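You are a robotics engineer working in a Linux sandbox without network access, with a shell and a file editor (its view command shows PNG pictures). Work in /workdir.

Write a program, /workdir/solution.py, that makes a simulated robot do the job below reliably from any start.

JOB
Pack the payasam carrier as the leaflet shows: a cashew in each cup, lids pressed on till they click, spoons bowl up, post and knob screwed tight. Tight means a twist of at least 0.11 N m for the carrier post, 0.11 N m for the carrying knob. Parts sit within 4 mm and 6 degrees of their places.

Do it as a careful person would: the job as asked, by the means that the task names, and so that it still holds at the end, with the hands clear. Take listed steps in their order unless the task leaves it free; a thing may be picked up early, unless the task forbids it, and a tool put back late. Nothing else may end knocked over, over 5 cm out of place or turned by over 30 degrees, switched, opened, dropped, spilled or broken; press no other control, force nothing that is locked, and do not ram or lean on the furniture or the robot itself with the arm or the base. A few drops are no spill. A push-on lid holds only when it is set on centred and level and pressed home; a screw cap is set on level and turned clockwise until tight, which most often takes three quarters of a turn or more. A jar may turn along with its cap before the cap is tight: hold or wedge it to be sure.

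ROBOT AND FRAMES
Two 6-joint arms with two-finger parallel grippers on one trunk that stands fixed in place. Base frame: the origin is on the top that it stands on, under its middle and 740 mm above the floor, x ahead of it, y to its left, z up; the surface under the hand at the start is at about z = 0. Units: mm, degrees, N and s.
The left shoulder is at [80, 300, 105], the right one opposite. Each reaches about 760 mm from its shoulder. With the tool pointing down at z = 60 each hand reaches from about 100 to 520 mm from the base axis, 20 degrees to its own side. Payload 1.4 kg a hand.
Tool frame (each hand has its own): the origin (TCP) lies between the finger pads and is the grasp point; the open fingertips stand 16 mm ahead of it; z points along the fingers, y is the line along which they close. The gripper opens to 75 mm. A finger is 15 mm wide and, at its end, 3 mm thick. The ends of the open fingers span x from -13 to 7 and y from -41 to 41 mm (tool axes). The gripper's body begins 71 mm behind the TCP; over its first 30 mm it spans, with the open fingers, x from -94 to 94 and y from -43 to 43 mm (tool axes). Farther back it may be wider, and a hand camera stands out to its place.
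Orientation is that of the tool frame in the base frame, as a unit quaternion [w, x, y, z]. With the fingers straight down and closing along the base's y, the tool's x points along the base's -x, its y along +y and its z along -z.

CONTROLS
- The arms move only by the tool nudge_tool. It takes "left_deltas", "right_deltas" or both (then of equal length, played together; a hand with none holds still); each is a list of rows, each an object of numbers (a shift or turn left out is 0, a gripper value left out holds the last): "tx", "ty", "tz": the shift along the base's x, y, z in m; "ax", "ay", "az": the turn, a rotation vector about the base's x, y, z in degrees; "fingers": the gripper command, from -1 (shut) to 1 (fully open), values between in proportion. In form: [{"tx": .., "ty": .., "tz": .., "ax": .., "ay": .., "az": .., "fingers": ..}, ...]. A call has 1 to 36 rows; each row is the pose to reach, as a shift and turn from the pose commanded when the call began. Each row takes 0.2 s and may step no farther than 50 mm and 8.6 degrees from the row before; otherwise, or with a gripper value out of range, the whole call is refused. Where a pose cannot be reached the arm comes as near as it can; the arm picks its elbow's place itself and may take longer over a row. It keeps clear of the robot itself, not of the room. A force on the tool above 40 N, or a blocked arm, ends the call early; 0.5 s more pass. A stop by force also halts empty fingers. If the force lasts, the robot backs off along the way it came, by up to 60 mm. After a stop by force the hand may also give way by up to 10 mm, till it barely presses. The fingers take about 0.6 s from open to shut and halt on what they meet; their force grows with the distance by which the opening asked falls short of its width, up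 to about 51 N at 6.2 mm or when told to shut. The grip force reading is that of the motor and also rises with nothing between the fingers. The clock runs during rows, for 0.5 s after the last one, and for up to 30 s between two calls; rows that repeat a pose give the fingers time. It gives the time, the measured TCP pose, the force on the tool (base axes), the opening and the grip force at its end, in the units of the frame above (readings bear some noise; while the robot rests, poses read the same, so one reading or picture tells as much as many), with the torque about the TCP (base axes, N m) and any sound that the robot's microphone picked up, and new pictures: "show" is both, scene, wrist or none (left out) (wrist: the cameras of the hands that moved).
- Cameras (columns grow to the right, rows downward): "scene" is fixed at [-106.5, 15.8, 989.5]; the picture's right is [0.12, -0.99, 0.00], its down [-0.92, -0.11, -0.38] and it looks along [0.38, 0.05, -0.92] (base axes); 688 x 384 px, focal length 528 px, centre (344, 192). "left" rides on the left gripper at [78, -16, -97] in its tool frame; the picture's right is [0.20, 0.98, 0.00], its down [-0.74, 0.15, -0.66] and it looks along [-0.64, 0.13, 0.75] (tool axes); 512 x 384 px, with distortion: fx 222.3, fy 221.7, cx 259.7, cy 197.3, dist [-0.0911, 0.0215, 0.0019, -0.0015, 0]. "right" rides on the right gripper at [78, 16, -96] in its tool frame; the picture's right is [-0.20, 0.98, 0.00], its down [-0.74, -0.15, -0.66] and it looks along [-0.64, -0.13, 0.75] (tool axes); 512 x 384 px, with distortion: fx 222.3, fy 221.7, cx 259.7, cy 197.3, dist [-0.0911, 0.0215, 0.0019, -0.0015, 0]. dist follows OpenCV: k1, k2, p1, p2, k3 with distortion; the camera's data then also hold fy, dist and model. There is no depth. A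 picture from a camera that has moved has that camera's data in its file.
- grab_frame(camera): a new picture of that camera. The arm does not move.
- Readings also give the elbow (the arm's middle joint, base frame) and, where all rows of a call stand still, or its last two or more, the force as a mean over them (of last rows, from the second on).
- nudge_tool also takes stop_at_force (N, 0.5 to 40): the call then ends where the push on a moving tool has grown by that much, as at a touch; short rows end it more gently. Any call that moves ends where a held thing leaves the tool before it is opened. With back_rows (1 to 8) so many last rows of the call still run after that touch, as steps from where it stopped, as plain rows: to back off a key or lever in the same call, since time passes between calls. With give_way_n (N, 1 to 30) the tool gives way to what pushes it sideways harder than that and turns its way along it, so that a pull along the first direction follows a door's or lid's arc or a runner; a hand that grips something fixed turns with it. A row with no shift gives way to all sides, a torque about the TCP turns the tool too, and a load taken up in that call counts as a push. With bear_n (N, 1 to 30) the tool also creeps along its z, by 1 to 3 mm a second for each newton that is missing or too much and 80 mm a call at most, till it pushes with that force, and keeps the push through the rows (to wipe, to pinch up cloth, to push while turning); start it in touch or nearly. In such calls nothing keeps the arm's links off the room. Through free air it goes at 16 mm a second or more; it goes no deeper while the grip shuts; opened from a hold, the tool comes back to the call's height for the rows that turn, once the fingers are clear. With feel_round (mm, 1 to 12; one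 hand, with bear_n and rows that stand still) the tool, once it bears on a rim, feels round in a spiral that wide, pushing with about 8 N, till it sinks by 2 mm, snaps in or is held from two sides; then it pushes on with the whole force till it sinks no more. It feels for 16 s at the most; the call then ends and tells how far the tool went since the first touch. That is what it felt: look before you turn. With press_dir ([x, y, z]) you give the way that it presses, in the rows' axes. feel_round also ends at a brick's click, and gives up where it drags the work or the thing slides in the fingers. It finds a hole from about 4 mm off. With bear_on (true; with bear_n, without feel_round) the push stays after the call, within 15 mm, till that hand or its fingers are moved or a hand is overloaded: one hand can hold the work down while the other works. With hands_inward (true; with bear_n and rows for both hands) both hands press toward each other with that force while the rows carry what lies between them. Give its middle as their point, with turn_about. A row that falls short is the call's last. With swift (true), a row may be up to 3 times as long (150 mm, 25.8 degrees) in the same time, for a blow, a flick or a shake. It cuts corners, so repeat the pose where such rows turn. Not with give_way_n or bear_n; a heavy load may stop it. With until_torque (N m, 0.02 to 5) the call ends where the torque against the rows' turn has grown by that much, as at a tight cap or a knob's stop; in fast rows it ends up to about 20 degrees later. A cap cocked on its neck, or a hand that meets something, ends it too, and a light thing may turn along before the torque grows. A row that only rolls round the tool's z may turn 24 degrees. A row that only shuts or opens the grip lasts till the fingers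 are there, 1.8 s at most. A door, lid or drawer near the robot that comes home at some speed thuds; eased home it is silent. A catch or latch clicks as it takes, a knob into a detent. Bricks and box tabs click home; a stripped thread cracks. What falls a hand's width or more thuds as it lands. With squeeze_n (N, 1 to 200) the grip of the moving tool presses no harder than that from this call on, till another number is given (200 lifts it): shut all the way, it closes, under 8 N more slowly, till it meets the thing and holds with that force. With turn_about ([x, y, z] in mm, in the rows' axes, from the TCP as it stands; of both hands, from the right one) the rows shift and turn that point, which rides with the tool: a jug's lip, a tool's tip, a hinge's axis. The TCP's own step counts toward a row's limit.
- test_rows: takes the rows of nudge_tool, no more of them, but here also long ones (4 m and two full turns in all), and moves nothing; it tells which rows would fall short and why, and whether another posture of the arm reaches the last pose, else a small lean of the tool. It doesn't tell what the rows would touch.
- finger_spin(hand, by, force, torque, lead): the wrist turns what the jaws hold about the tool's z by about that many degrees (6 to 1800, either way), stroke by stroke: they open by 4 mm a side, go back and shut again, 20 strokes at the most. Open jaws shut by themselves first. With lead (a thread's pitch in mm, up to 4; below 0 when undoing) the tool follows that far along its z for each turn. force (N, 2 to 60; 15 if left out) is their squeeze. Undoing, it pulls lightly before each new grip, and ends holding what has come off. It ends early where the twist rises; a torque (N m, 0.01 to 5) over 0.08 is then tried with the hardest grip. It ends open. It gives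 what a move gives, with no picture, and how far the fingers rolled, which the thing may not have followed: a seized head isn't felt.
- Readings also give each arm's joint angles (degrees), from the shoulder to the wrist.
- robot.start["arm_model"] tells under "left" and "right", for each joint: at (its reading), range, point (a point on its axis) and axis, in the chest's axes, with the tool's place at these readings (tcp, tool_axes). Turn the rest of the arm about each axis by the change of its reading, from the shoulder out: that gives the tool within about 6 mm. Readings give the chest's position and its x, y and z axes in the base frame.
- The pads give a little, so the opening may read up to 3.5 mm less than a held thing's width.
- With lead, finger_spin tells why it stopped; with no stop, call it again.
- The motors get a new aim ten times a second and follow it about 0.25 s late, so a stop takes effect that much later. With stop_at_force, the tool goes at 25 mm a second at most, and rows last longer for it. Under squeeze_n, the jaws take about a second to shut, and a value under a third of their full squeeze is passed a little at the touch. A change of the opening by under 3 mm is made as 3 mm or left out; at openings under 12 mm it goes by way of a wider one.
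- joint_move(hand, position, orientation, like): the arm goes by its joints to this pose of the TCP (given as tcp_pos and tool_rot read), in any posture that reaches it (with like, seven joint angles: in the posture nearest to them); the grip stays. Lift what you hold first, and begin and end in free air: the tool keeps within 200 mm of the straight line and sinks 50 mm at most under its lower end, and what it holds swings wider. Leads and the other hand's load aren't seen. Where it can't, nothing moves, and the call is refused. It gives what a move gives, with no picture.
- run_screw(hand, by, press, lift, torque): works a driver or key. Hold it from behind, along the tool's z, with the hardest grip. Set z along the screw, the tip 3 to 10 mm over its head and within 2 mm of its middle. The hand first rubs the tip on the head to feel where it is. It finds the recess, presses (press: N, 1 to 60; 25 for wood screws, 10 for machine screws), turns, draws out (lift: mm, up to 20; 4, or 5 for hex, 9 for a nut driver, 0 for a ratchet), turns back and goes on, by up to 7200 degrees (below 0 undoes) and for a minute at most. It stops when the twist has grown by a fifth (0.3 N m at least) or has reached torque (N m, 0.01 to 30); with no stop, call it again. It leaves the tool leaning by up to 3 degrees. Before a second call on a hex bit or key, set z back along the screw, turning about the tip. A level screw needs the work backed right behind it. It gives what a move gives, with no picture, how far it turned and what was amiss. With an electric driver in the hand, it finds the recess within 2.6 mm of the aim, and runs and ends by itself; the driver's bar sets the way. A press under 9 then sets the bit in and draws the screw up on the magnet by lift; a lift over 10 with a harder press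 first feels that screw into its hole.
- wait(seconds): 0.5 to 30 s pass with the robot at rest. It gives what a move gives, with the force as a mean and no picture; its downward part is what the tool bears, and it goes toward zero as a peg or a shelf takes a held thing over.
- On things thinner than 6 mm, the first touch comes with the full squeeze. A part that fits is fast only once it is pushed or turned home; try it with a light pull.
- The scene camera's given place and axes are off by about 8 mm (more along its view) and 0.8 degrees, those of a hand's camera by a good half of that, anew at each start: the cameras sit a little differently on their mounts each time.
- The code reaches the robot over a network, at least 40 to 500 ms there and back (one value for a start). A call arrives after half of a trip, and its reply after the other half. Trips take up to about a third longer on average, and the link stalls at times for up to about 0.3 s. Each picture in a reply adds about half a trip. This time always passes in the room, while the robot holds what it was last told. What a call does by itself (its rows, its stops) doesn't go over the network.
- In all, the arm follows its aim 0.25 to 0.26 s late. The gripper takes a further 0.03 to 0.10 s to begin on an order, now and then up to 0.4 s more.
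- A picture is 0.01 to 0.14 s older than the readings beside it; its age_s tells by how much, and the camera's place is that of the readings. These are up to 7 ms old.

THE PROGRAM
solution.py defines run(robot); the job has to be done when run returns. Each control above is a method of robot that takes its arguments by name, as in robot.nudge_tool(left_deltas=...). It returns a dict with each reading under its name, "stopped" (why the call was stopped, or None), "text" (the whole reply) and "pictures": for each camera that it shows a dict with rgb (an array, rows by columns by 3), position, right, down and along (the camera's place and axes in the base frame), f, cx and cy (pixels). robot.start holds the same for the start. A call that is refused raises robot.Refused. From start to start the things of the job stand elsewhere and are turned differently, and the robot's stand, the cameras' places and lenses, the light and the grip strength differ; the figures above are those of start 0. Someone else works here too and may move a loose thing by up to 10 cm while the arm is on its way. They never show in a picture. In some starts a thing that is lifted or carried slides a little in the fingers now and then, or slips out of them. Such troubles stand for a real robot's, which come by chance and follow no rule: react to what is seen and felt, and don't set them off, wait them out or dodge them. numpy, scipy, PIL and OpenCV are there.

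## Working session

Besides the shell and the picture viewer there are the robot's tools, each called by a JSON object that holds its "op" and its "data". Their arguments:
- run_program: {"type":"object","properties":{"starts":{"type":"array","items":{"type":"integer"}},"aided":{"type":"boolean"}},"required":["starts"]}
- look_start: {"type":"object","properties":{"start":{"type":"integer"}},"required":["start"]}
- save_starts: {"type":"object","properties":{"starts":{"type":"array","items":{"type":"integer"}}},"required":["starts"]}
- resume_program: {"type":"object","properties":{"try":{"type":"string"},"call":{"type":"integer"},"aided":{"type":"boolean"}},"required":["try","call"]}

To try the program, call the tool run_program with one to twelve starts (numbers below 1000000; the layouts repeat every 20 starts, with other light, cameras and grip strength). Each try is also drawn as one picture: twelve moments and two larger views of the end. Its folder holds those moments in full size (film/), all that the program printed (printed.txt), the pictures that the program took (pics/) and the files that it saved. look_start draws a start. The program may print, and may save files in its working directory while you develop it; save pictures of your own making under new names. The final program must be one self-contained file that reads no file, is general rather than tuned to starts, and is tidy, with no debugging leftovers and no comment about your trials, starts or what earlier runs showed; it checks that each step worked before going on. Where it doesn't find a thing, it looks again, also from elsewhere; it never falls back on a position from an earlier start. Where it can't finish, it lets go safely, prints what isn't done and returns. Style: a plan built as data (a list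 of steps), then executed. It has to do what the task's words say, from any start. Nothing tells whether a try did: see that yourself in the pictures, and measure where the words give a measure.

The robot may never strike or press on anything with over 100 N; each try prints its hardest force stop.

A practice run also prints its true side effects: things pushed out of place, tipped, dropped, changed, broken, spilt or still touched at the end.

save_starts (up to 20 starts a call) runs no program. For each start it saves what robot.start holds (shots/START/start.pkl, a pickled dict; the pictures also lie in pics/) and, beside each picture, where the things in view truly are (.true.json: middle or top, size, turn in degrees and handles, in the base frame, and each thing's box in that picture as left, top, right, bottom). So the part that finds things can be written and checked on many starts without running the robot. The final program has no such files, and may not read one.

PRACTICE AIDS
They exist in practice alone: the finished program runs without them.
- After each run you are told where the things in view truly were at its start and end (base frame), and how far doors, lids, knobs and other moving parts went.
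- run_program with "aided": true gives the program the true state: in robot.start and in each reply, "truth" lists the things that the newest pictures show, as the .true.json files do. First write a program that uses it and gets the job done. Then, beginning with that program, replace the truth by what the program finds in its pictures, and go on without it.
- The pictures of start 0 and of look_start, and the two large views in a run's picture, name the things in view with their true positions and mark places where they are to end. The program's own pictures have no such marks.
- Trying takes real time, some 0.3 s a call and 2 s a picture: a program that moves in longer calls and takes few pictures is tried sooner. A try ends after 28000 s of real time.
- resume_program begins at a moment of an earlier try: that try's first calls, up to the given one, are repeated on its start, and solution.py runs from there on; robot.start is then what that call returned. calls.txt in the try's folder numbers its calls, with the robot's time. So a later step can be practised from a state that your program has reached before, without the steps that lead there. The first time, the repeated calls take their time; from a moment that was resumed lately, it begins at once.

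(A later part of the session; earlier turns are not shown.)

View /workdir/v/m0.png

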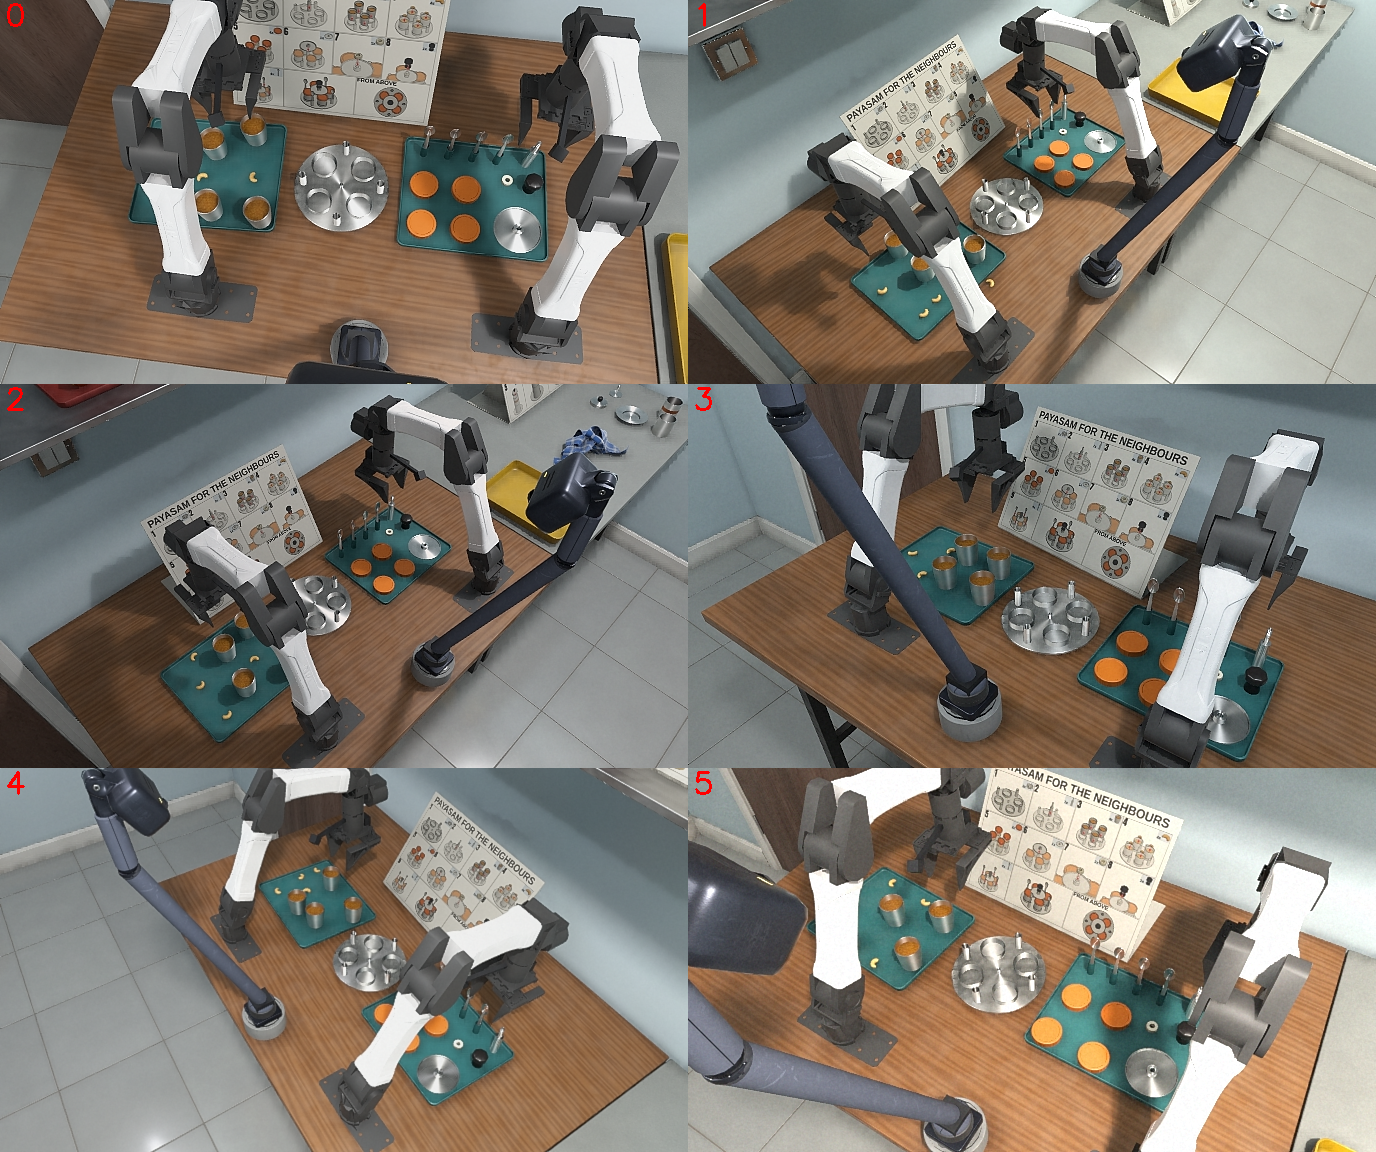

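View /workdir/v/m1.png

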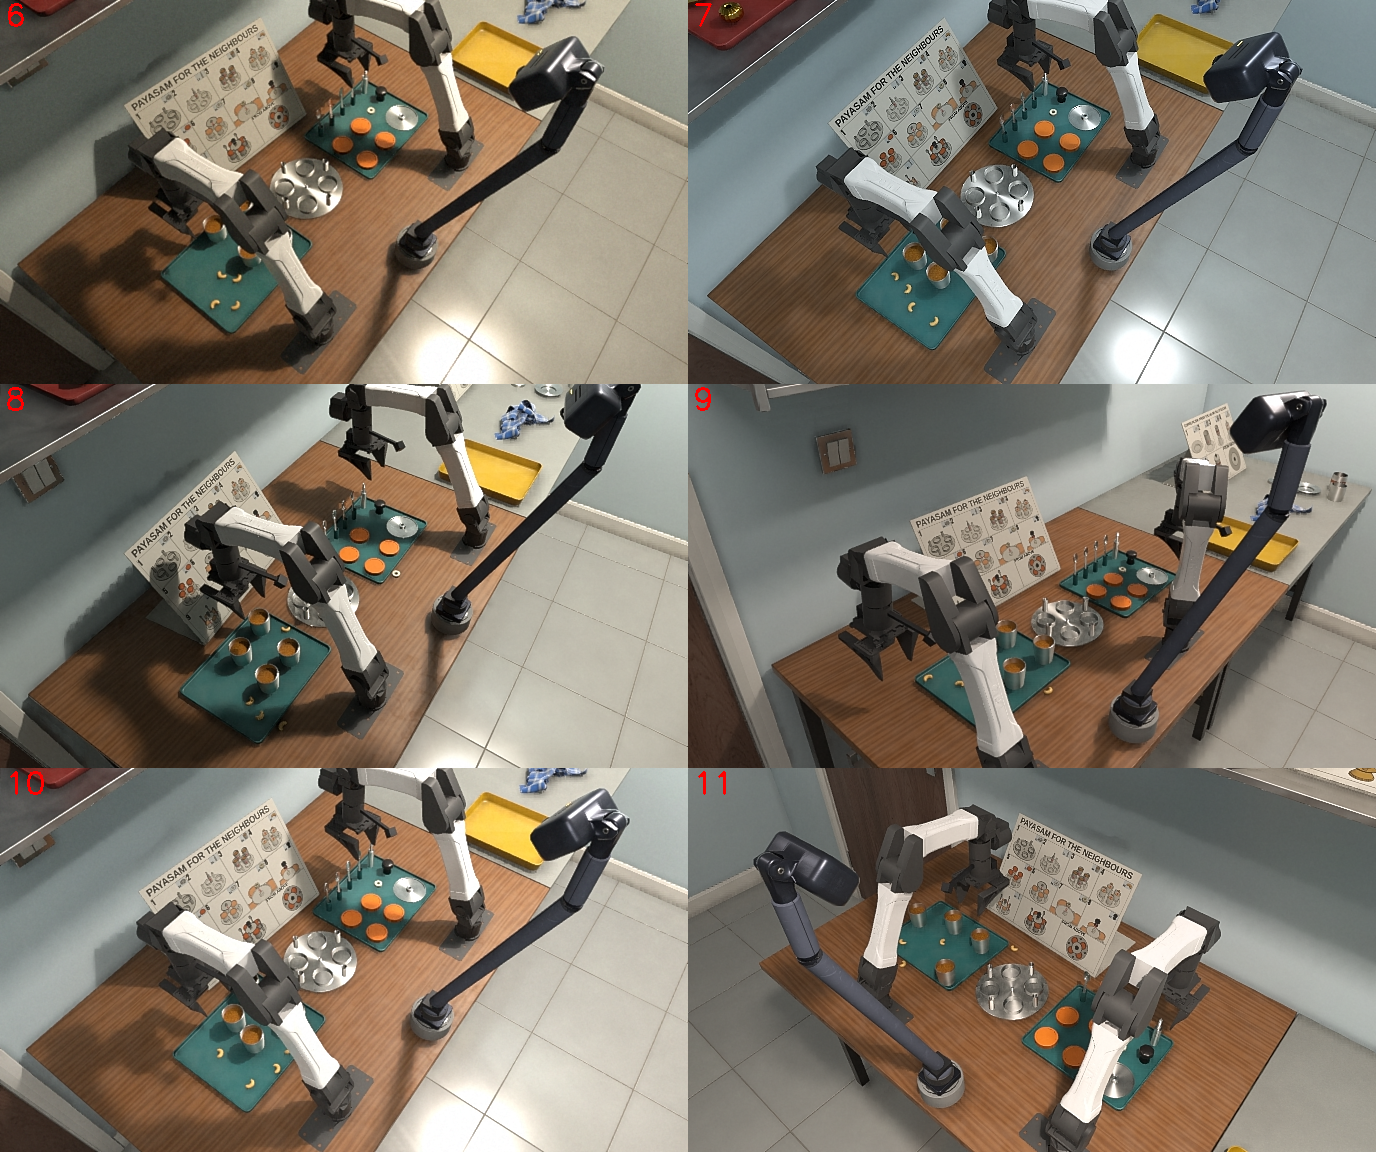

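View /workdir/v/m2.png

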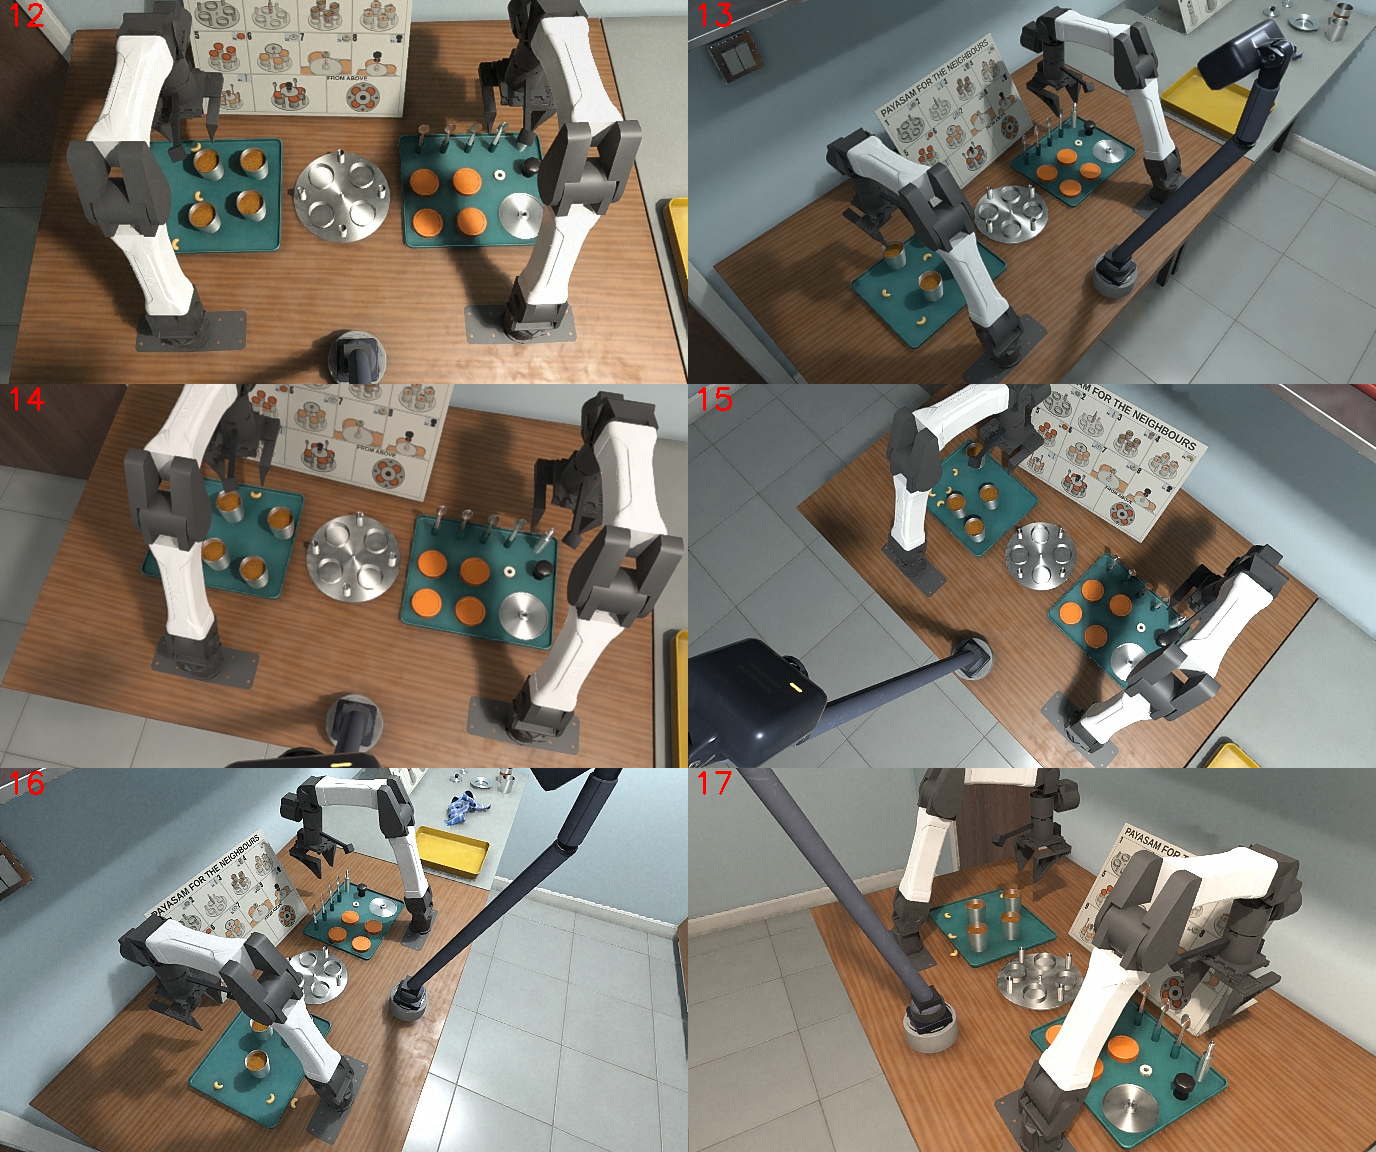

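```bash
cd /workdir; python3 - <<'E'
import json
for i in range(20):
    seen={}
    for c in ['scene','left','right']:
        d=json.load(open(f'shots/{i}/pics/000_{c}.true.json'))
        for t in d['things']:
            seen[(t['name'],tuple(t.get('centre',t.get('top'))))]=t
        ks=set(d.keys())
    by={}
    for (n,c),t in seen.items(): by.setdefault(n,[]).append((int(c[0]),int(c[1]))+((int(t['yaw']),) if n in('carrier base','payasam spoon') else ()))
    print(i,{k.split()[-1]:v for k,v in by.items()})
allk={}
for i in range(20):
    for c in ['scene','left','right']:
        for t in json.load(open(f'shots/{i}/pics/000_{c}.true.json'))['things']:
            allk.setdefault(t['name'],set()).add((tuple(t['size']),tuple(t['foot_top_z']),t['tilt']))
for k,v in allk.items(): print(k,v)
E
```

```text
0 {'base': [(315, 70, -90)], 'cup': [(228, 220), (231, 319), (406, 261), (364, 337)], 'spoon': [(414, -90, -90), (414, -140, -90), (414, -190, -90), (414, -240, -90)], 'cashew': [(300, 354), (306, 434), (313, 249)], 'plate': [(265, -283)], 'washer': [(368, -262)], 'lid': [(253, -95), (253, -180)]}
1 {'base': [(315, -27, -93)], 'cup': [(265, 140), (322, 252), (375, 140), (419, 249)], 'cashew': [(247, 325), (252, 282), (363, 347), (189, 173)], 'spoon': [(414, -190, -90), (414, -240, -90), (414, -290, -90), (414, -340, -90)], 'plate': [(265, -383)], 'washer': [(373, -344)], 'lid': [(253, -195)]}
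2 {'base': [(334, 74, -175)], 'cashew': [(247, 425), (350, 425), (316, 292), (424, 392)], 'spoon': [(408, -93, -90), (408, -143, -90), (409, -193, -90), (409, -243, -90)], 'cup': [(269, 353), (392, 252), (375, 330)], 'plate': [(260, -287)], 'washer': [(368, -256)], 'lid': [(247, -99), (248, -184)]}
3 {'base': [(265, 20, -90)], 'cup': [(238, 165), (235, 263), (325, 190), (325, 280)], 'spoon': [(364, -140, -90), (364, -190, -90), (364, -240, -90), (364, -290, -90)], 'cashew': [(327, 333), (273, 401), (224, 325)], 'plate': [(215, -333)], 'washer': [(300, -298)], 'lid': [(203, -145), (203, -230)]}
4 {'base': [(315, 20, -90)], 'cup': [(268, 217), (252, 289), (367, 179), (384, 323)], 'spoon': [(414, -140, -91), (412, -190, -91), (411, -240, -91), (410, -290, -91)], 'cashew': [(310, 340), (327, 404), (382, 403)], 'plate': [(260, -330)], 'washer': [(346, -297)], 'lid': [(253, -142), (251, -227)]}
5 {'base': [(315, 120, -90)], 'cup': [(247, 289), (218, 431), (362, 292), (324, 394)], 'spoon': [(414, -40, -90), (414, -90, -90), (414, -140, -90), (414, -190, -90)], 'cashew': [(407, 472), (206, 353), (396, 368)], 'plate': [(265, -233)], 'washer': [(350, -198)], 'lid': [(241, -33), (238, -131)]}
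6 {'base': [(328, 24, -92)], 'cup': [(265, 190), (299, 264), (401, 183), (412, 267)], 'cashew': [(247, 375), (326, 340), (291, 324), (287, 402)], 'spoon': [(414, -140, -90), (414, -190, -90), (414, -240, -90), (414, -290, -90)], 'plate': [(265, -333)], 'washer': [(350, -298)], 'lid': [(253, -145)]}
7 {'base': [(325, 18, -92)], 'cup': [(242, 172), (298, 287), (349, 173), (375, 280)], 'cashew': [(247, 375), (312, 377), (349, 348), (395, 340)], 'spoon': [(414, -140, -90), (414, -190, -90), (414, -240, -90), (414, -290, -90)], 'plate': [(265, -333)], 'washer': [(350, -298)], 'lid': [(253, -145)]}
8 {'base': [(315, 120, -90)], 'cup': [(277, 320), (276, 403), (392, 288), (375, 380)], 'cashew': [(247, 475), (288, 460), (190, 466), (338, 257)], 'spoon': [(414, -40, -90), (414, -90, -90), (414, -140, -90), (414, -190, -90)], 'plate': [(265, -233)], 'washer': [(191, -58)], 'lid': [(253, -45)]}
9 {'base': [(315, -180, -90)], 'cup': [(269, -28), (265, 80), (375, -10), (403, 64)], 'spoon': [(416, -342, -91), (416, -392, -91), (415, -442, -91), (415, -492, -91)], 'cashew': [(351, 169), (192, 46), (420, 205)], 'plate': [(266, -533)], 'washer': [(351, -499)], 'lid': [(256, -345), (255, -430)]}
10 {'base': [(325, 14, -90)], 'cashew': [(247, 375), (223, 312), (355, 360)], 'spoon': [(414, -140, -90), (414, -190, -90), (414, -240, -90), (414, -290, -90)], 'cup': [(303, 295), (410, 189), (375, 280)], 'plate': [(265, -333)], 'washer': [(350, -298)], 'lid': [(253, -145), (253, -230), (337, -145)]}
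11 {'base': [(315, 70, -90)], 'cup': [(230, 226), (335, 454), (375, 240), (382, 353)], 'spoon': [(414, -90, -90), (414, -140, -90), (414, -190, -90), (414, -240, -90)], 'cashew': [(321, 338), (437, 170)], 'plate': [(265, -283)], 'washer': [(350, -248)], 'lid': [(253, -95), (253, -180), (337, -95)]}
12 {'base': [(315, 20, -90)], 'cup': [(287, 192), (265, 280), (375, 190), (375, 280)], 'spoon': [(414, -140, -90), (414, -190, -90), (414, -240, -90), (414, -290, -90)], 'cashew': [(223, 341), (320, 304), (428, 318)], 'plate': [(265, -333)], 'washer': [(350, -298)], 'lid': [(253, -145), (253, -230)]}
13 {'base': [(315, 20, -90)], 'cashew': [(247, 375), (361, 385), (368, 257)], 'spoon': [(414, -140, -90), (414, -190, -90), (414, -240, -90), (414, -290, -90)], 'cup': [(283, 310), (405, 196), (414, 313)], 'plate': [(265, -333)], 'washer': [(350, -298)], 'lid': [(253, -145), (253, -230), (337, -145)]}
14 {'base': [(324, 64, -89)], 'cup': [(243, 244), (265, 330), (357, 218), (375, 330)], 'spoon': [(414, -90, -90), (414, -140, -90), (414, -190, -90), (414, -240, -90)], 'cashew': [(289, 385), (426, 295), (351, 452)], 'plate': [(265, -283)], 'washer': [(350, -248)], 'lid': [(253, -95), (253, -180)]}
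15 {'base': [(315, 70, -90)], 'cup': [(238, 236), (252, 323), (396, 399), (332, 278)], 'spoon': [(414, -90, -90), (414, -140, -90), (414, -190, -90), (414, -240, -90)], 'cashew': [(231, 377), (327, 420)], 'plate': [(265, -283)], 'washer': [(350, -248)], 'lid': [(253, -95), (253, -180), (337, -95)]}
16 {'base': [(273, 25, -88)], 'cashew': [(197, 375), (144, 359), (379, 193), (323, 401)], 'spoon': [(359, -144, -93), (356, -194, -93), (354, -244, -93), (351, -294, -93)], 'cup': [(257, 326), (303, 240)], 'plate': [(200, -329)], 'washer': [(287, -298)], 'lid': [(198, -140), (193, -225), (282, -145)]}
17 {'base': [(266, 26, -89)], 'cup': [(205, 209), (252, 313), (297, 212), (359, 311)], 'spoon': [(364, -140, -90), (364, -190, -90), (364, -240, -90), (364, -290, -90)], 'cashew': [(143, 217), (375, 391)], 'plate': [(215, -333)], 'washer': [(289, -290)], 'lid': [(203, -145), (203, -230), (287, -230)]}
18 {'base': [(328, 121, -91)], 'cup': [(290, 298), (262, 421), (375, 290), (389, 413)], 'cashew': [(247, 475), (413, 344), (192, 433), (426, 492)], 'spoon': [(414, -40, -90), (414, -90, -90), (414, -140, -90), (414, -190, -90)], 'plate': [(265, -233)], 'washer': [(350, -198)], 'lid': [(253, -45)]}
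19 {'base': [(315, -80, -90)], 'cashew': [(247, 275), (432, 125), (326, 287), (270, 241)], 'spoon': [(414, -240, -90), (414, -290, -90), (414, -340, -90), (414, -390, -90)], 'cup': [(300, 183), (375, 90), (405, 200)], 'plate': [(265, -433)], 'washer': [(190, -307)], 'lid': [(253, -245), (253, -330)]}
carrier base {((192.0, 192.0, 43.0), (0.0, 43.0), 0)}
payasam cup {((52.0, 52.0, 55.0), (4.0, 59.0), 0)}
payasam spoon {((21.0, 4.0, 104.0), (4.0, 107.0), 4)}
fried cashew {((25.0, 17.0, 9.0), (0.0, 9.0), 0), ((25.0, 17.0, 9.0), (4.0, 13.0), 0)}
keeper plate {((94.0, 94.0, 12.0), (4.0, 16.0), 0)}
thick washer {((22.0, 22.0, 8.0), (0.0, 8.0), 0), ((22.0, 22.0, 8.0), (4.0, 12.0), 0)}
cup lid {((59.0, 59.0, 12.0), (4.0, 17.0), 0)}
```

```bash
cd /workdir; python3 - <<'E'
import pickle,cv2,numpy as np
s=pickle.load(open(f'shots/5/start.pkl','rb'))
im=s['pictures']['scene']['rgb'][:,:,::-1]
a=cv2.resize(im[0:190,270:510],None,fx=5,fy=5,interpolation=cv2.INTER_CUBIC)
cv2.imwrite('v/a.png',a)
s=pickle.load(open(f'shots/3/start.pkl','rb'))
im=s['pictures']['scene']['rgb'][:,:,::-1]
a=cv2.resize(im[170:384,290:620],None,fx=4,fy=4,interpolation=cv2.INTER_CUBIC)
cv2.imwrite('v/b.png',a)
E
```

```text
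(no output)
```

View /workdir/v/a.png

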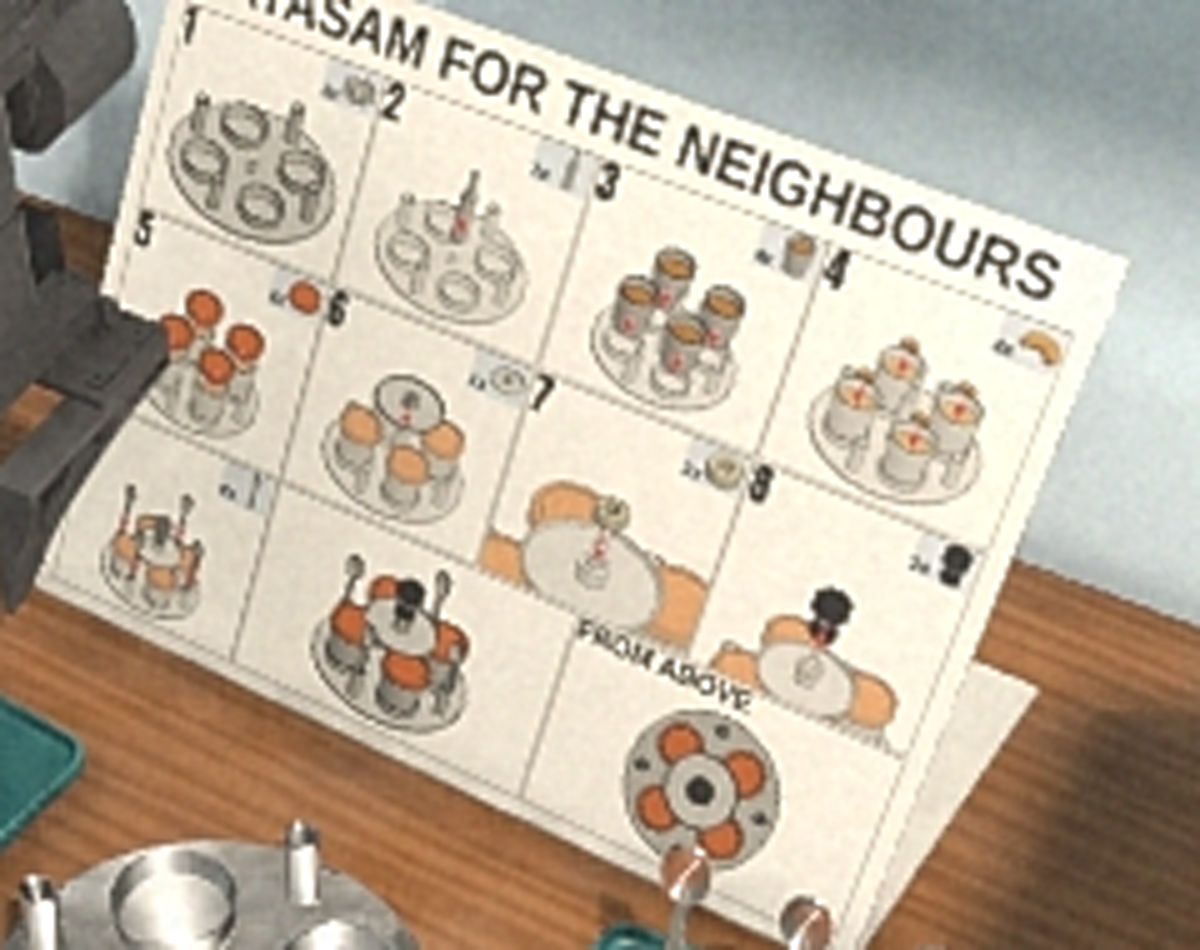

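View /workdir/v/b.png

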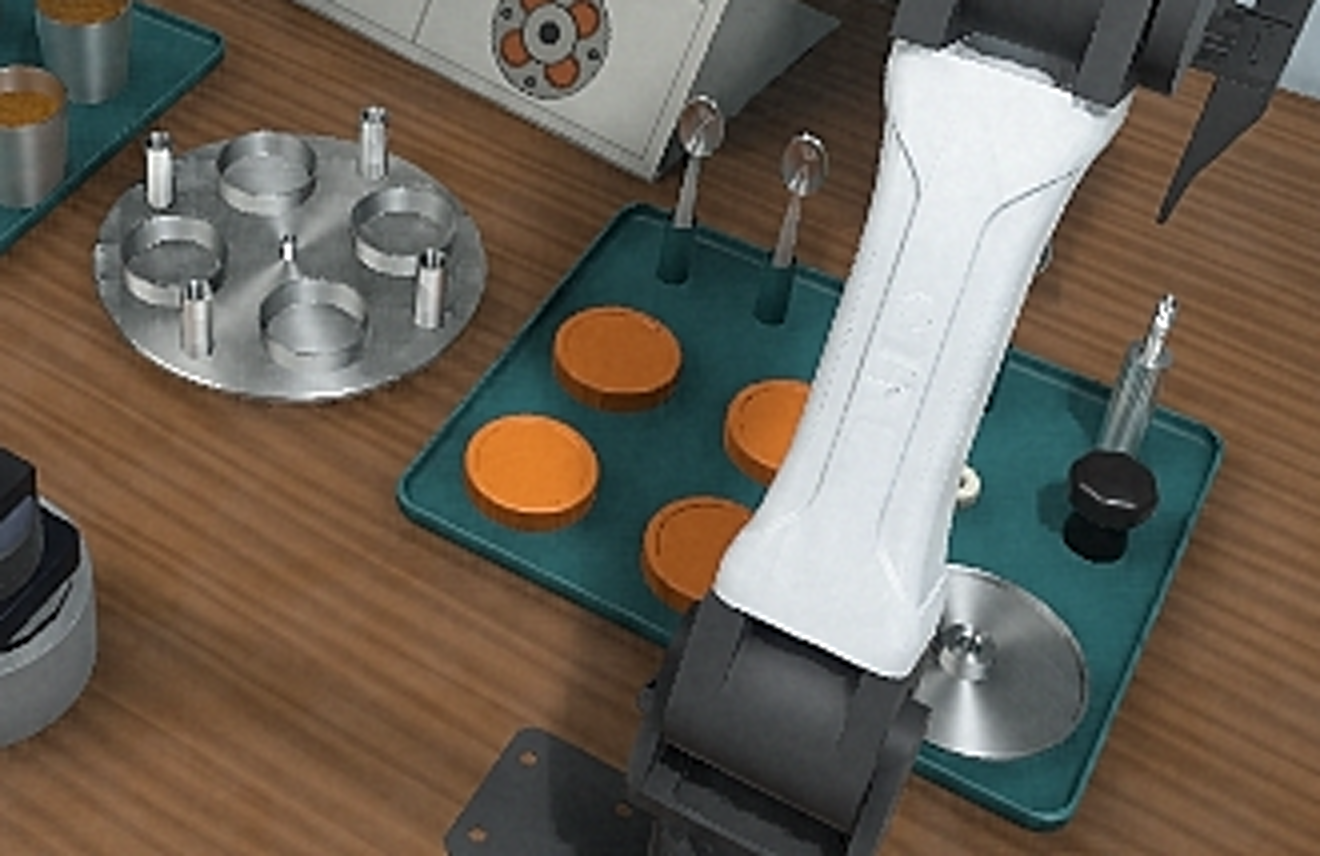

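```bash
cd /workdir; cat > kin0.py <<'E'
import pickle,numpy as np
from scipy.spatial.transform import Rotation as Rot
from scipy.optimize import least_squares
s=pickle.load(open('shots/0/start.pkl','rb'))
def fk(m,q):
    R=np.array(m['tool_axes']).T; p=np.array(m['tcp'])
    for j in range(6,-1,-1):
        a=np.array(m['axis'][j]); 
        if not a.any(): continue
        Q=Rot.from_rotvec(a/np.linalg.norm(a)*np.radians(q[j]-m['at'][j])).as_matrix()
        c=np.array(m['point'][j]); p=c+Q@(p-c); R=Q@R
    return p+[0,0,105],R
if __name__=='__main__':
    m=s['arm_model']['left']
    idx=[0,1,3,4,5,6]
    lo=np.array(m['range'])[idx,0];hi=np.array(m['range'])[idx,1]
    def ik(p,R):
        def f(x):
            q=np.zeros(7);q[idx]=x
            P,Q=fk(m,q)
            return np.r_[P-p,200*Rot.from_matrix(Q@R.T).as_rotvec()]
        r=least_squares(f,np.array(m['at'])[idx],bounds=(lo,hi))
        return r.x,np.linalg.norm(r.fun)
    R0=np.diag([-1.,1,-1])
    for tilt in [-15,0,10,20,30,40]:
        for z in [15,60,100,140,180,220]:
            ok=[r for r in range(60,700,10) if ik(np.array([60+r,300,z]),Rot.from_euler('y',-tilt,degrees=True).as_matrix()@R0)[1]<1]
            print(tilt,z,(ok[0],ok[-1]) if ok else None)
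E
time python3 kin0.py
```

```text
-15 15 (60, 380)
-15 60 (60, 350)
-15 100 (60, 300)
-15 140 None
-15 180 None
-15 220 None
0 15 (60, 460)
0 60 (60, 440)
0 100 (60, 410)
0 140 (90, 360)
0 180 (200, 250)
0 220 None
10 15 (60, 510)
10 60 (60, 490)
10 100 (60, 470)
10 140 (70, 440)
10 180 (120, 390)
10 220 None
20 15 (60, 550)
20 60 (60, 540)
20 100 (60, 520)
20 140 (60, 490)
20 180 (90, 460)
20 220 (140, 410)
30 15 (60, 600)
30 60 (60, 580)
30 100 (60, 560)
30 140 (60, 540)
30 180 (70, 520)
30 220 (100, 480)
40 15 (110, 640)
40 60 (70, 630)
40 100 (60, 610)
40 140 (60, 590)
40 180 (60, 570)
40 220 (70, 540)
real	0m27.981s
user	0m27.:00s
sys	0m0.084s
```

```bash
cd /workdir; mkdir -p dev; cat > dev/base0.py <<'E'
import numpy as np, pickle, time
from scipy.spatial.transform import Rotation as Rot
BASE={'left':np.array([60.,300.]),'right':np.array([60.,-300.])}
def q2R(q): return Rot.from_quat([q[1],q[2],q[3],q[0]]).as_matrix()
def rv(R): return Rot.from_matrix(R).as_rotvec(degrees=True)
def Rv(v): return Rot.from_rotvec(np.asarray(v,float),degrees=True).as_matrix()
DOWN=np.diag([-1.,1,-1])
def ori(yaw,tilt=0): return Rv([0,0,yaw])@Rv([0,-tilt,0])@DOWN
def head(h,p): d=np.array(p[:2])-BASE[h]; return np.degrees(np.arctan2(d[1],d[0]))
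class Bot:
    def __init__(s,robot):
        s.r=robot; s.last=dict(robot.start); s.log=[]; s.t0=time.time()
    def note(s,name,rep,**kw):
        s.last.update({k:v for k,v in rep.items()})
        s.log.append((name,kw,rep)); return rep
    def pose(s,h): return np.array(s.last[h+'_tcp_pos']),q2R(s.last[h+'_tool_rot'])
    def nudge(s,h,d,w=(0,0,0),n=None,fingers=None,hold=0,step=30,**kw):
        d=np.array(d,float);w=np.array(w,float)
        if n is None: n=int(max(1,np.ceil(np.linalg.norm(d)/step),np.ceil(np.linalg.norm(w)/7)))
        rows=[]
        for i in list(range(1,n+1))+[n]*hold:
            a=i/n
            r=dict(zip(('tx','ty','tz','ax','ay','az'),map(float,np.r_[d*a/1000,w*a])))
            if fingers is not None: r['fingers']=fingers
            rows.append(r)
        return s.note('nudge',s.r.nudge_tool(**{h+'_deltas':rows},**kw),h=h,d=d,w=w,**kw)
    def goto(s,h,p,R,it=1,**kw):
        for i in range(it):
            P,Q=s.pose(h)
            rep=s.nudge(h,np.array(p)-P,rv(R@Q.T),**kw)
            P,Q=s.pose(h)
            print(h,'err',np.round(P-p,1),np.round(rv(Q@R.T),1),'F',rep[h+'_ft_force'],rep['stopped'],'t',rep['time'])
        return rep
    def pic(s,c):
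        rep=s.r.grab_frame(camera=c); s.log.append(('pic',dict(c=c,pose={h:s.pose(h) for h in BASE},q={h:s.last[h+'_joint angles'] for h in BASE},w={h:s.last[h+'_grip_width'] for h in BASE}),rep)); return rep['pictures'][c]
    def save(s): pickle.dump((dict(s.r.start),s.log),open('log.pkl','wb')); print('real',time.time()-s.t0)
E
cat dev/base0.py > solution.py; cat >> solution.py <<'E'
def run(robot):
    b=Bot(robot)
    print([a for a in dir(robot) if not a.startswith('__')])
    print(robot.start.get('truth'))
    h='right'
    b.goto(h,[330,-290,170],ori(0,10),it=2)
    print(b.last['text'])
    b.pic(h); print(b.log[-1][2]['text']); print(b.log[-1][2].keys())
    for p,yaw,t in [([330,-290,170],0,10),([300,-280,150],0,25),([270,-280,110],0,45),([320,-230,130],0,10),([290,-140,100],30,10),([290,-140,160],30,10),([290,20,150],55,20),([310,65,110],55,20),([280,20,160],55,40),([330,0,200],20,50),([330,-20,260],20,60)]:
        b.goto(h,p,ori(yaw,t),it=2); b.pic(h)
    b.goto(h,[250,-300,170],ori(0,10))
    h='left'
    for p,yaw,t in [([330,300,170],0,10),([300,300,130],0,10),([300,300,130],0,0),([310,90,150],-40,10),([310,75,90],-42,0),([310,75,90],0,0),([310,75,90],-90,0),([270,110,100],-42,30),([340,150,200],-10,50),([340,130,260],-10,60)]:
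        b.goto(h,p,ori(yaw,t),it=2); b.pic(h)
    b.nudge(h,[0,0,0],fingers=-1,hold=3);b.pic(h)
    b.nudge(h,[0,0,0],fingers=0,hold=3);b.pic(h)
    b.save()
E
```

```text
(no output)
```

{"op": "run_program", "data": {"starts": [0], "aided": true}}

```text
start 0: the program ran to its end; ended at 66 s after 71 calls; force stops 0; side effects: none; picture: runs/003_start0/film.png
truly, at the start (base frame, mm): carrier base middle [315.0, 70.0, 22.0], turned -90.0 degrees; payasam cup middle [228.0, 220.0, 32.0], turned -132.0 degrees; payasam spoon middle [414.0, -90.0, 56.0], turned -90.0 degrees; payasam cup middle [231.0, 319.0, 32.0], turned 126.0 degrees; fried cashew middle [300.0, 354.0, 9.0], turned -56.0 degrees; payasam spoon middle [414.0, -140.0, 56.0], turned -90.0 degrees; payasam cup middle [406.0, 261.0, 32.0], turned -168.0 degrees; fried cashew middle [306.0, 434.0, 9.0], turned 56.0 degrees; payasam spoon middle [414.0, -190.0, 56.0], turned -90.0 degrees; payasam cup middle [364.0, 337.0, 32.0], turned 93.0 degrees; fried cashew middle [313.0, 249.0, 9.0], turned 26.0 degrees; payasam spoon middle [414.0, -240.0, 56.0], turned -90.0 degrees; keeper plate middle [265.0, -283.0, 10.0], turned 90.0 degrees; thick washer middle [368.0, -262.0, 8.0], turned -164.0 degrees; cup lid middle [253.0, -95.0, 10.0], turned 90.0 degrees; cup lid middle [253.0, -180.0, 10.0], turned 90.0 degrees
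truly, at the end (base frame, mm): carrier base middle [315.0, 70.0, 22.0], turned -90.0 degrees; payasam cup middle [228.0, 220.0, 32.0], turned -132.0 degrees; payasam spoon middle [414.0, -90.0, 56.0], turned -90.0 degrees; payasam cup middle [231.0, 319.0, 32.0], turned 126.0 degrees; payasam spoon middle [414.0, -140.0, 56.0], turned -90.0 degrees; payasam spoon middle [414.0, -190.0, 56.0], turned -90.0 degrees; fried cashew middle [313.0, 249.0, 9.0], turned 26.0 degrees; payasam spoon middle [414.0, -240.0, 56.0], turned -90.0 degrees; keeper plate middle [265.0, -283.0, 10.0], turned 90.0 degrees; thick washer middle [368.0, -262.0, 8.0], turned -164.0 degrees; cup lid middle [253.0, -95.0, 10.0], turned 90.0 degrees; cup lid middle [253.0, -180.0, 10.0], turned 90.0 degrees; cup lid middle [337.0, -95.0, 10.0], turned 90.0 degrees; cup lid middle [337.0, -180.0, 10.0], turned 90.0 degrees; carrier post middle [413.0, -300.0, 50.0], turned 90.0 degrees; carrying knob middle [358.0, -307.0, 25.0], turned 90.0 degrees
.6, 2.2, 2.0] None t 14.2
right err [-0.9 -0.9 -7.7] [-0.2  0.3  0.4] F [-2.4, -1.6, -4.9] None t 16.0
right err [0.5 0.8 2.1] [ 0.2 -0.4  0.5] F [-2.3, -1.8, -3.1] None t 16.9
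right err [-2.8 -3.5  3.2] [-0.2  0.6 -0.9] F [-5.3, -6.9, -5.9] None t 19.0
right err [0.  1.3 0.8] [ 0.2  0.  -0.1] F [-3.8, -6.0, -3.0] None t 19.8
right err [ 0.8 -0.5  0. ] [-0.2 -0.2  0.7] F [-4.7, -8.2, -3.3] None t 21.3
right err [1.6 1.4 0.4] [ 0.4 -0.2  0.2] F [-3.9, -6.5, -2.9] None t 22.1
right err [ 0.9  4.5 -2.9] [-0.6  0.4  0.2] F [2.7, 2.9, 3.3] None t 23.6
right err [-0.8 -0.4  0.8] [ 0.1 -0.  -0.1] F [2.7, 4.7, 2.8] None t 24.5
right err [-2.5 -4.   0.3] [ 0.3 -0.6  0.2] F [1.8, -1.0, 0.8] None t 26.6
right err [ 0.8 -0.3 -0.8] [-0.2 -0.2 -0.2] F [-2.5, -5.1, -4.1] None t 27.5
right err [ 2.7  0.6 -8.5] [-1.1  1.5 -0.1] F [1.1, 1.0, -0.6] None t 29.0
right err [-0.2  0.7  4.6] [ 0.5 -0.4 -0.3] F [3.2, 2.3, 2.5] None t 29.8
right err [-0.2  0.2  8.4] [-0.1 -2.5 -0.4] F [1.6, 2.2, 3.7] None t 32.9
left err [ 0.2 -2.1 -0.4] [-0.3  0.4 -0.1] F [4.9, -1.2, 4.1] None t 34.2
left err [-0.1  0.3  0.1] [ 0.1  0.  -0.1] F [4.0, -0.4, 3.0] None t 35.1
left err [1.3 1.7 1.1] [-0.  -0.3  0.1] F [5.1, -0.9, 3.2] None t 36.4
left err [-1.4  1.4 -1.7] [-0.   0.2  0.1] F [4.0, -0.5, 1.5] None t 37.2
left err [-2.2  0.6 -0.4] [ 0.  -0.3  0. ] F [-4.8, 0.6, -3.3] None t 38.5
left err [ 1.7  0.6 -0.1] [ 0.  -0.1  0. ] F [-4.3, 1.3, -1.5] None t 39.4
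left err [-2.5 -0.3 -0.6] [0.4 0.5 0.7] F [-5.1, 4.6, -4.3] None t 41.8
left err [-0.2 -0.1  0.4] [ 0.1  0.2 -0.3] F [-3.1, 1.4, -1.9] None t 42.7
left err [ 0.2 -0.4  3.3] [-0.3 -0.5 -0.5] F [-5.7, 6.2, -3.3] None t 44.2
left err [ 1.  -0.9  0.1] [-0.  -0.1  0.1] F [-3.3, 2.5, -1.5] None t 45.0
left err [ 2.6 -1.6 -4.1] [ 0.5  0.5 -0.7] F [3.5, -4.2, 1.2] None t 47.1
left err [-0.8  0.   0.4] [-0.1  0.   0.1] F [6.7, -4.9, 2.4] None t 48.1
left err [2.8 1.5 0.4] [-0.1  0.6  1.5] F [3.7, -2.3, 1.3] None t 51.5
left err [-1.6 -0.7  0.3] [-0.   0.5 -0.6] F [1.8, -0.6, 0.3] None t 52.4
left err [-0.9 -3.4  1.1] [ 0.5 -0.1 -0.7] F [2.7, -3.5, 2.7] None t 55.3
left err [-0.1  0.6  0.2] [ 0.1 -0.2  0.2] F [1.8, -3.0, 1.5] None t 56.1
left err [-2.8  4.8 -8. ] [ 0.7  1.2 -0.3] F [-1.1, -0.1, -3.2] None t 58.2
left err [1.3 2.3 2.1] [-0.3 -0.6  0.7] F [-2.1, 3.3, -4.7] None t 59.0
left err [-0.2 -2.5 -2.7] [0.3 0.2 0.1] F [1.1, 2.0, -3.9] None t 60.5
left err [ 1.3 -2.   2. ] [-0.2 -0.2  0.2] F [-0.1, 0.3, -2.3] None t 61.4
real 54.88205695152283
```

```bash
cd /workdir; ls runs/003_start0 runs/003_start0/pics | head -70; head -c 5000 runs/003_start0/printed.txt | cut -c1-700; head -20 runs/003_start0/calls.txt | cut -c1-200
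```

```text
runs/003_start0:
calls.txt
film
film.png
log.pkl
pics
printed.txt
solution.py

runs/003_start0/pics:
000_left.json
000_left.png
000_right.json
000_right.png
000_scene.json
000_scene.png
003_right.json
003_right.png
006_right.json
006_right.png
010_right.json
010_right.png
013_right.json
013_right.png
017_right.json
017_right.png
020_right.json
020_right.png
024_right.json
024_right.png
027_right.json
027_right.png
031_right.json
031_right.png
034_right.json
034_right.png
038_right.json
038_right.png
041_right.json
041_right.png
046_left.json
046_left.png
049_left.json
049_left.png
053_left.json
053_left.png
056_left.json
056_left.png
060_left.json
060_left.png
063_left.json
063_left.png
067_left.json
067_left.png
070_left.json
070_left.png
074_left.json
074_left.png
077_left.json
077_left.png
080_left.json
080_left.png
082_left.json
082_left.png
['Refused', '_answer', '_n', 'start']
[{'name': 'carrier base', 'centre': [315.0, 70.0, 22.0], 'size': [192.0, 192.0, 43.0], 'yaw': -90.0, 'tilt': 0, 'foot_top_z': [0.0, 43.0]}, {'name': 'payasam cup', 'centre': [228.0, 220.0, 32.0], 'size': [52.0, 52.0, 55.0], 'yaw': -132.0, 'tilt': 0, 'foot_top_z': [4.0, 59.0]}, {'name': 'payasam spoon', 'centre': [414.0, -90.0, 56.0], 'size': [21.0, 4.0, 104.0], 'yaw': -90.0, 'tilt': 4, 'foot_top_z': [4.0, 107.0]}, {'name': 'payasam cup', 'centre': [231.0, 319.0, 32.0], 'size': [52.0, 52.0, 55.0], 'yaw': 126.0, 'tilt': 0, 'foot_top_z': [4.0, 59.0]}, {'name': 'fried cashew', 'centre': [300.0, 354.0, 9.0], 'size': [25.0, 17.0, 9.0], 'yaw': -56.0, 'tilt': 0, 'foot_top_z': [4.0, 13.0]}, {'name': 
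right err [ 1.5 -1.6  1.9] [0.3 0.6 0.3] F [5.2, -0.1, 2.9] None t 1.2
right err [-0.4  0.3 -0.6] [ 0.1  0.1 -0.1] F [3.9, -1.7, 2.5] None t 2.1
time: 2.1
left_tcp_pos: [395.7, 295.3, 121.3]
left_tool_rot: [-0.004, 0.0, 1.0, -0.003]
left_ft_force: [0.2, -1.3, 0.5]
left_ft_torque: [-0.01, 0.0, 0.02]
left_grip_width: 74.9
left_finger_force: 0.0
left_joint angles: [0.5, 24.7, 0.0, 75.4, 80.4, 89.6, 0.5]
left_elbow: [190.0, 299.0, 344.9]
right_tcp_pos: [329.6, -289.7, 169.4]
right_tool_rot: [0.086, 0.001, 0.996, 0.001]
right_ft_force: [3.9, -1.7, 2.5]
right_ft_torque: [0.03, 0.06, 0.02]
right_grip_width: 74.9
right_finger_force: 0.0
right_joint angles: [2.0, 0.8, 0.0, 92.7, 76.6, 90.2, 2.1]
right_elbow: [84.0, -298.9, 369.0]
right joints allow a turn about the tool's z of: [120.0, -130.0]
chest position: [-0.0, 0.0, 105.0]
chest axes: [[1.0, 0.0, 0.0], [0.0, 1.0, 0.0], [0.0, 0.0, 1.0]]
taken
dict_keys(['stopped', 'text', 'taken', 'truth', 'pictures'])
right err [-0.8  0.4 -1.1] [ 0.1 -0.2 -0.1] F [2.4, -1.3, 1.4] None t 3.1
right err [-0.8  0.2 -1.1] [-0.1 -0.2 -0. ] F [-0.9, -0.3, -2.6] None t 4.1
right err [2.  1.2 1.7] [-0.3  0.3 -0.2] F [1.7, -2.0, 3.1] None t 5.5
right err [-0.7  0.2  0.1] [-0.2 -0.1 -0.3] F [2.4, 0.5, 2.7] None t 6.4
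right err [ 0.2 -0.3  2.4] [0.  0.8 0.3] F [1.6, 0.0, 3.8] None t 7.9
right err [-1.2 -0.6  0.3] [0.2 0.2 0.4] F [0.5, -0.3, 1.9] None t 8.8
right err [ 1.3 -4.5 -4.1] [-0.5 -1.1  0.1] F [-5.0, -2.5, -3.0] None t 10.6
right err [ 1.3  0.7 -0.8] [-0.1  0.2 -0.5] F [-1.3, -1.8, -0.7] None t 11.5
right err [2.2 3.3 8.2] [ 0.  -0.1 -0.8] F [0.1, 0.2, 1.5] None t 13.4
right err [-1.2  0.5 -2.5] [-0.4  0.5  0.4] F [2.6, 2.2, 2.0] None t 14.2
right err [-0.9 -0.9 -7.7] [-0.2  0.3  0.4] F [-2.4, -1.6, -4.9] None t 16.0
right err [0.5 0.8 2.1] [ 0.2 -0.4  0.5] F [-2.3, -1.8, -3.1] None t 16.9
right err [-2.8 -3.5  3.2] [-0.2  0.6 -0.9] F [-5.3, -6.9, -5.9] None t 19.0
right err [0.  1.3 0.8] [ 0.2  0.  -0.1] F [-3.8, -6.0, -3.0] None t 19.8
right err [ 0.8 -0.5  0. ] [-0.2 -0.2  0.7] F [-4.7, -8.2, -3.3] None t 21.3
right err [1.6 1.4 0.4] [ 0.4 -0.2  0.2] F [-3.9, -6.5, -2.9] None t 22.1
right err [ 0.9  4.5 -2.9] [-0.6  0.4  0.2] F [2.7, 2.9, 3.3] None t 23.6
right err [-0.8 -0.4  0.8] [ 0.1 -0.  -0.1] F [2.7, 4.7, 2.8] None t 24.5
right err [-2.5 -4.   0.3] [ 0.3 -0.6  0.2] F [1.8, -1.0, 0.8] None t 26.6
right err [ 0.8 -0.3 -0.8] [-0.2 -0.2 -0.2] F [-2.5, -5.1, -4.1] None t 27.5
right err [ 2.7  0.6 -8.5] [-1.1  1.5 -0.1] F [1.1, 1.0, -0.6] None t 29.0
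right err [-0.2  0.7  4.6] [ 0.5 -0.4 -0.3] F [3.2, 2.3, 2.5] None t 29.8
right err [-0.2  0.2  8.4] [-0.1 -2.5 -0.4] F [1.6, 2.2, 3.7] None t 32.9
left err [ 0.2 -2.1 -0.4] [-0.3  0.4 -0.1] F [4.9, -1.2, 4.1] None t 34.2
left err [-0.1  0
1 1.2 s nudge_tool
2 2.1 s nudge_tool
3 2.2 s grab_frame
4 3.1 s nudge_tool
5 4.1 s nudge_tool
6 4.2 s grab_frame
7 5.5 s nudge_tool
8 6.4 s nudge_tool
9 6.6 s grab_frame
10 7.9 s nudge_tool
11 8.8 s nudge_tool
12 8.9 s grab_frame
13 10.6 s nudge_tool
14 11.5 s nudge_tool
15 11.6 s grab_frame
16 13.4 s nudge_tool
17 14.2 s nudge_tool
18 14.4 s grab_frame
19 16.0 s nudge_tool
20 16.9 s nudge_tool
```

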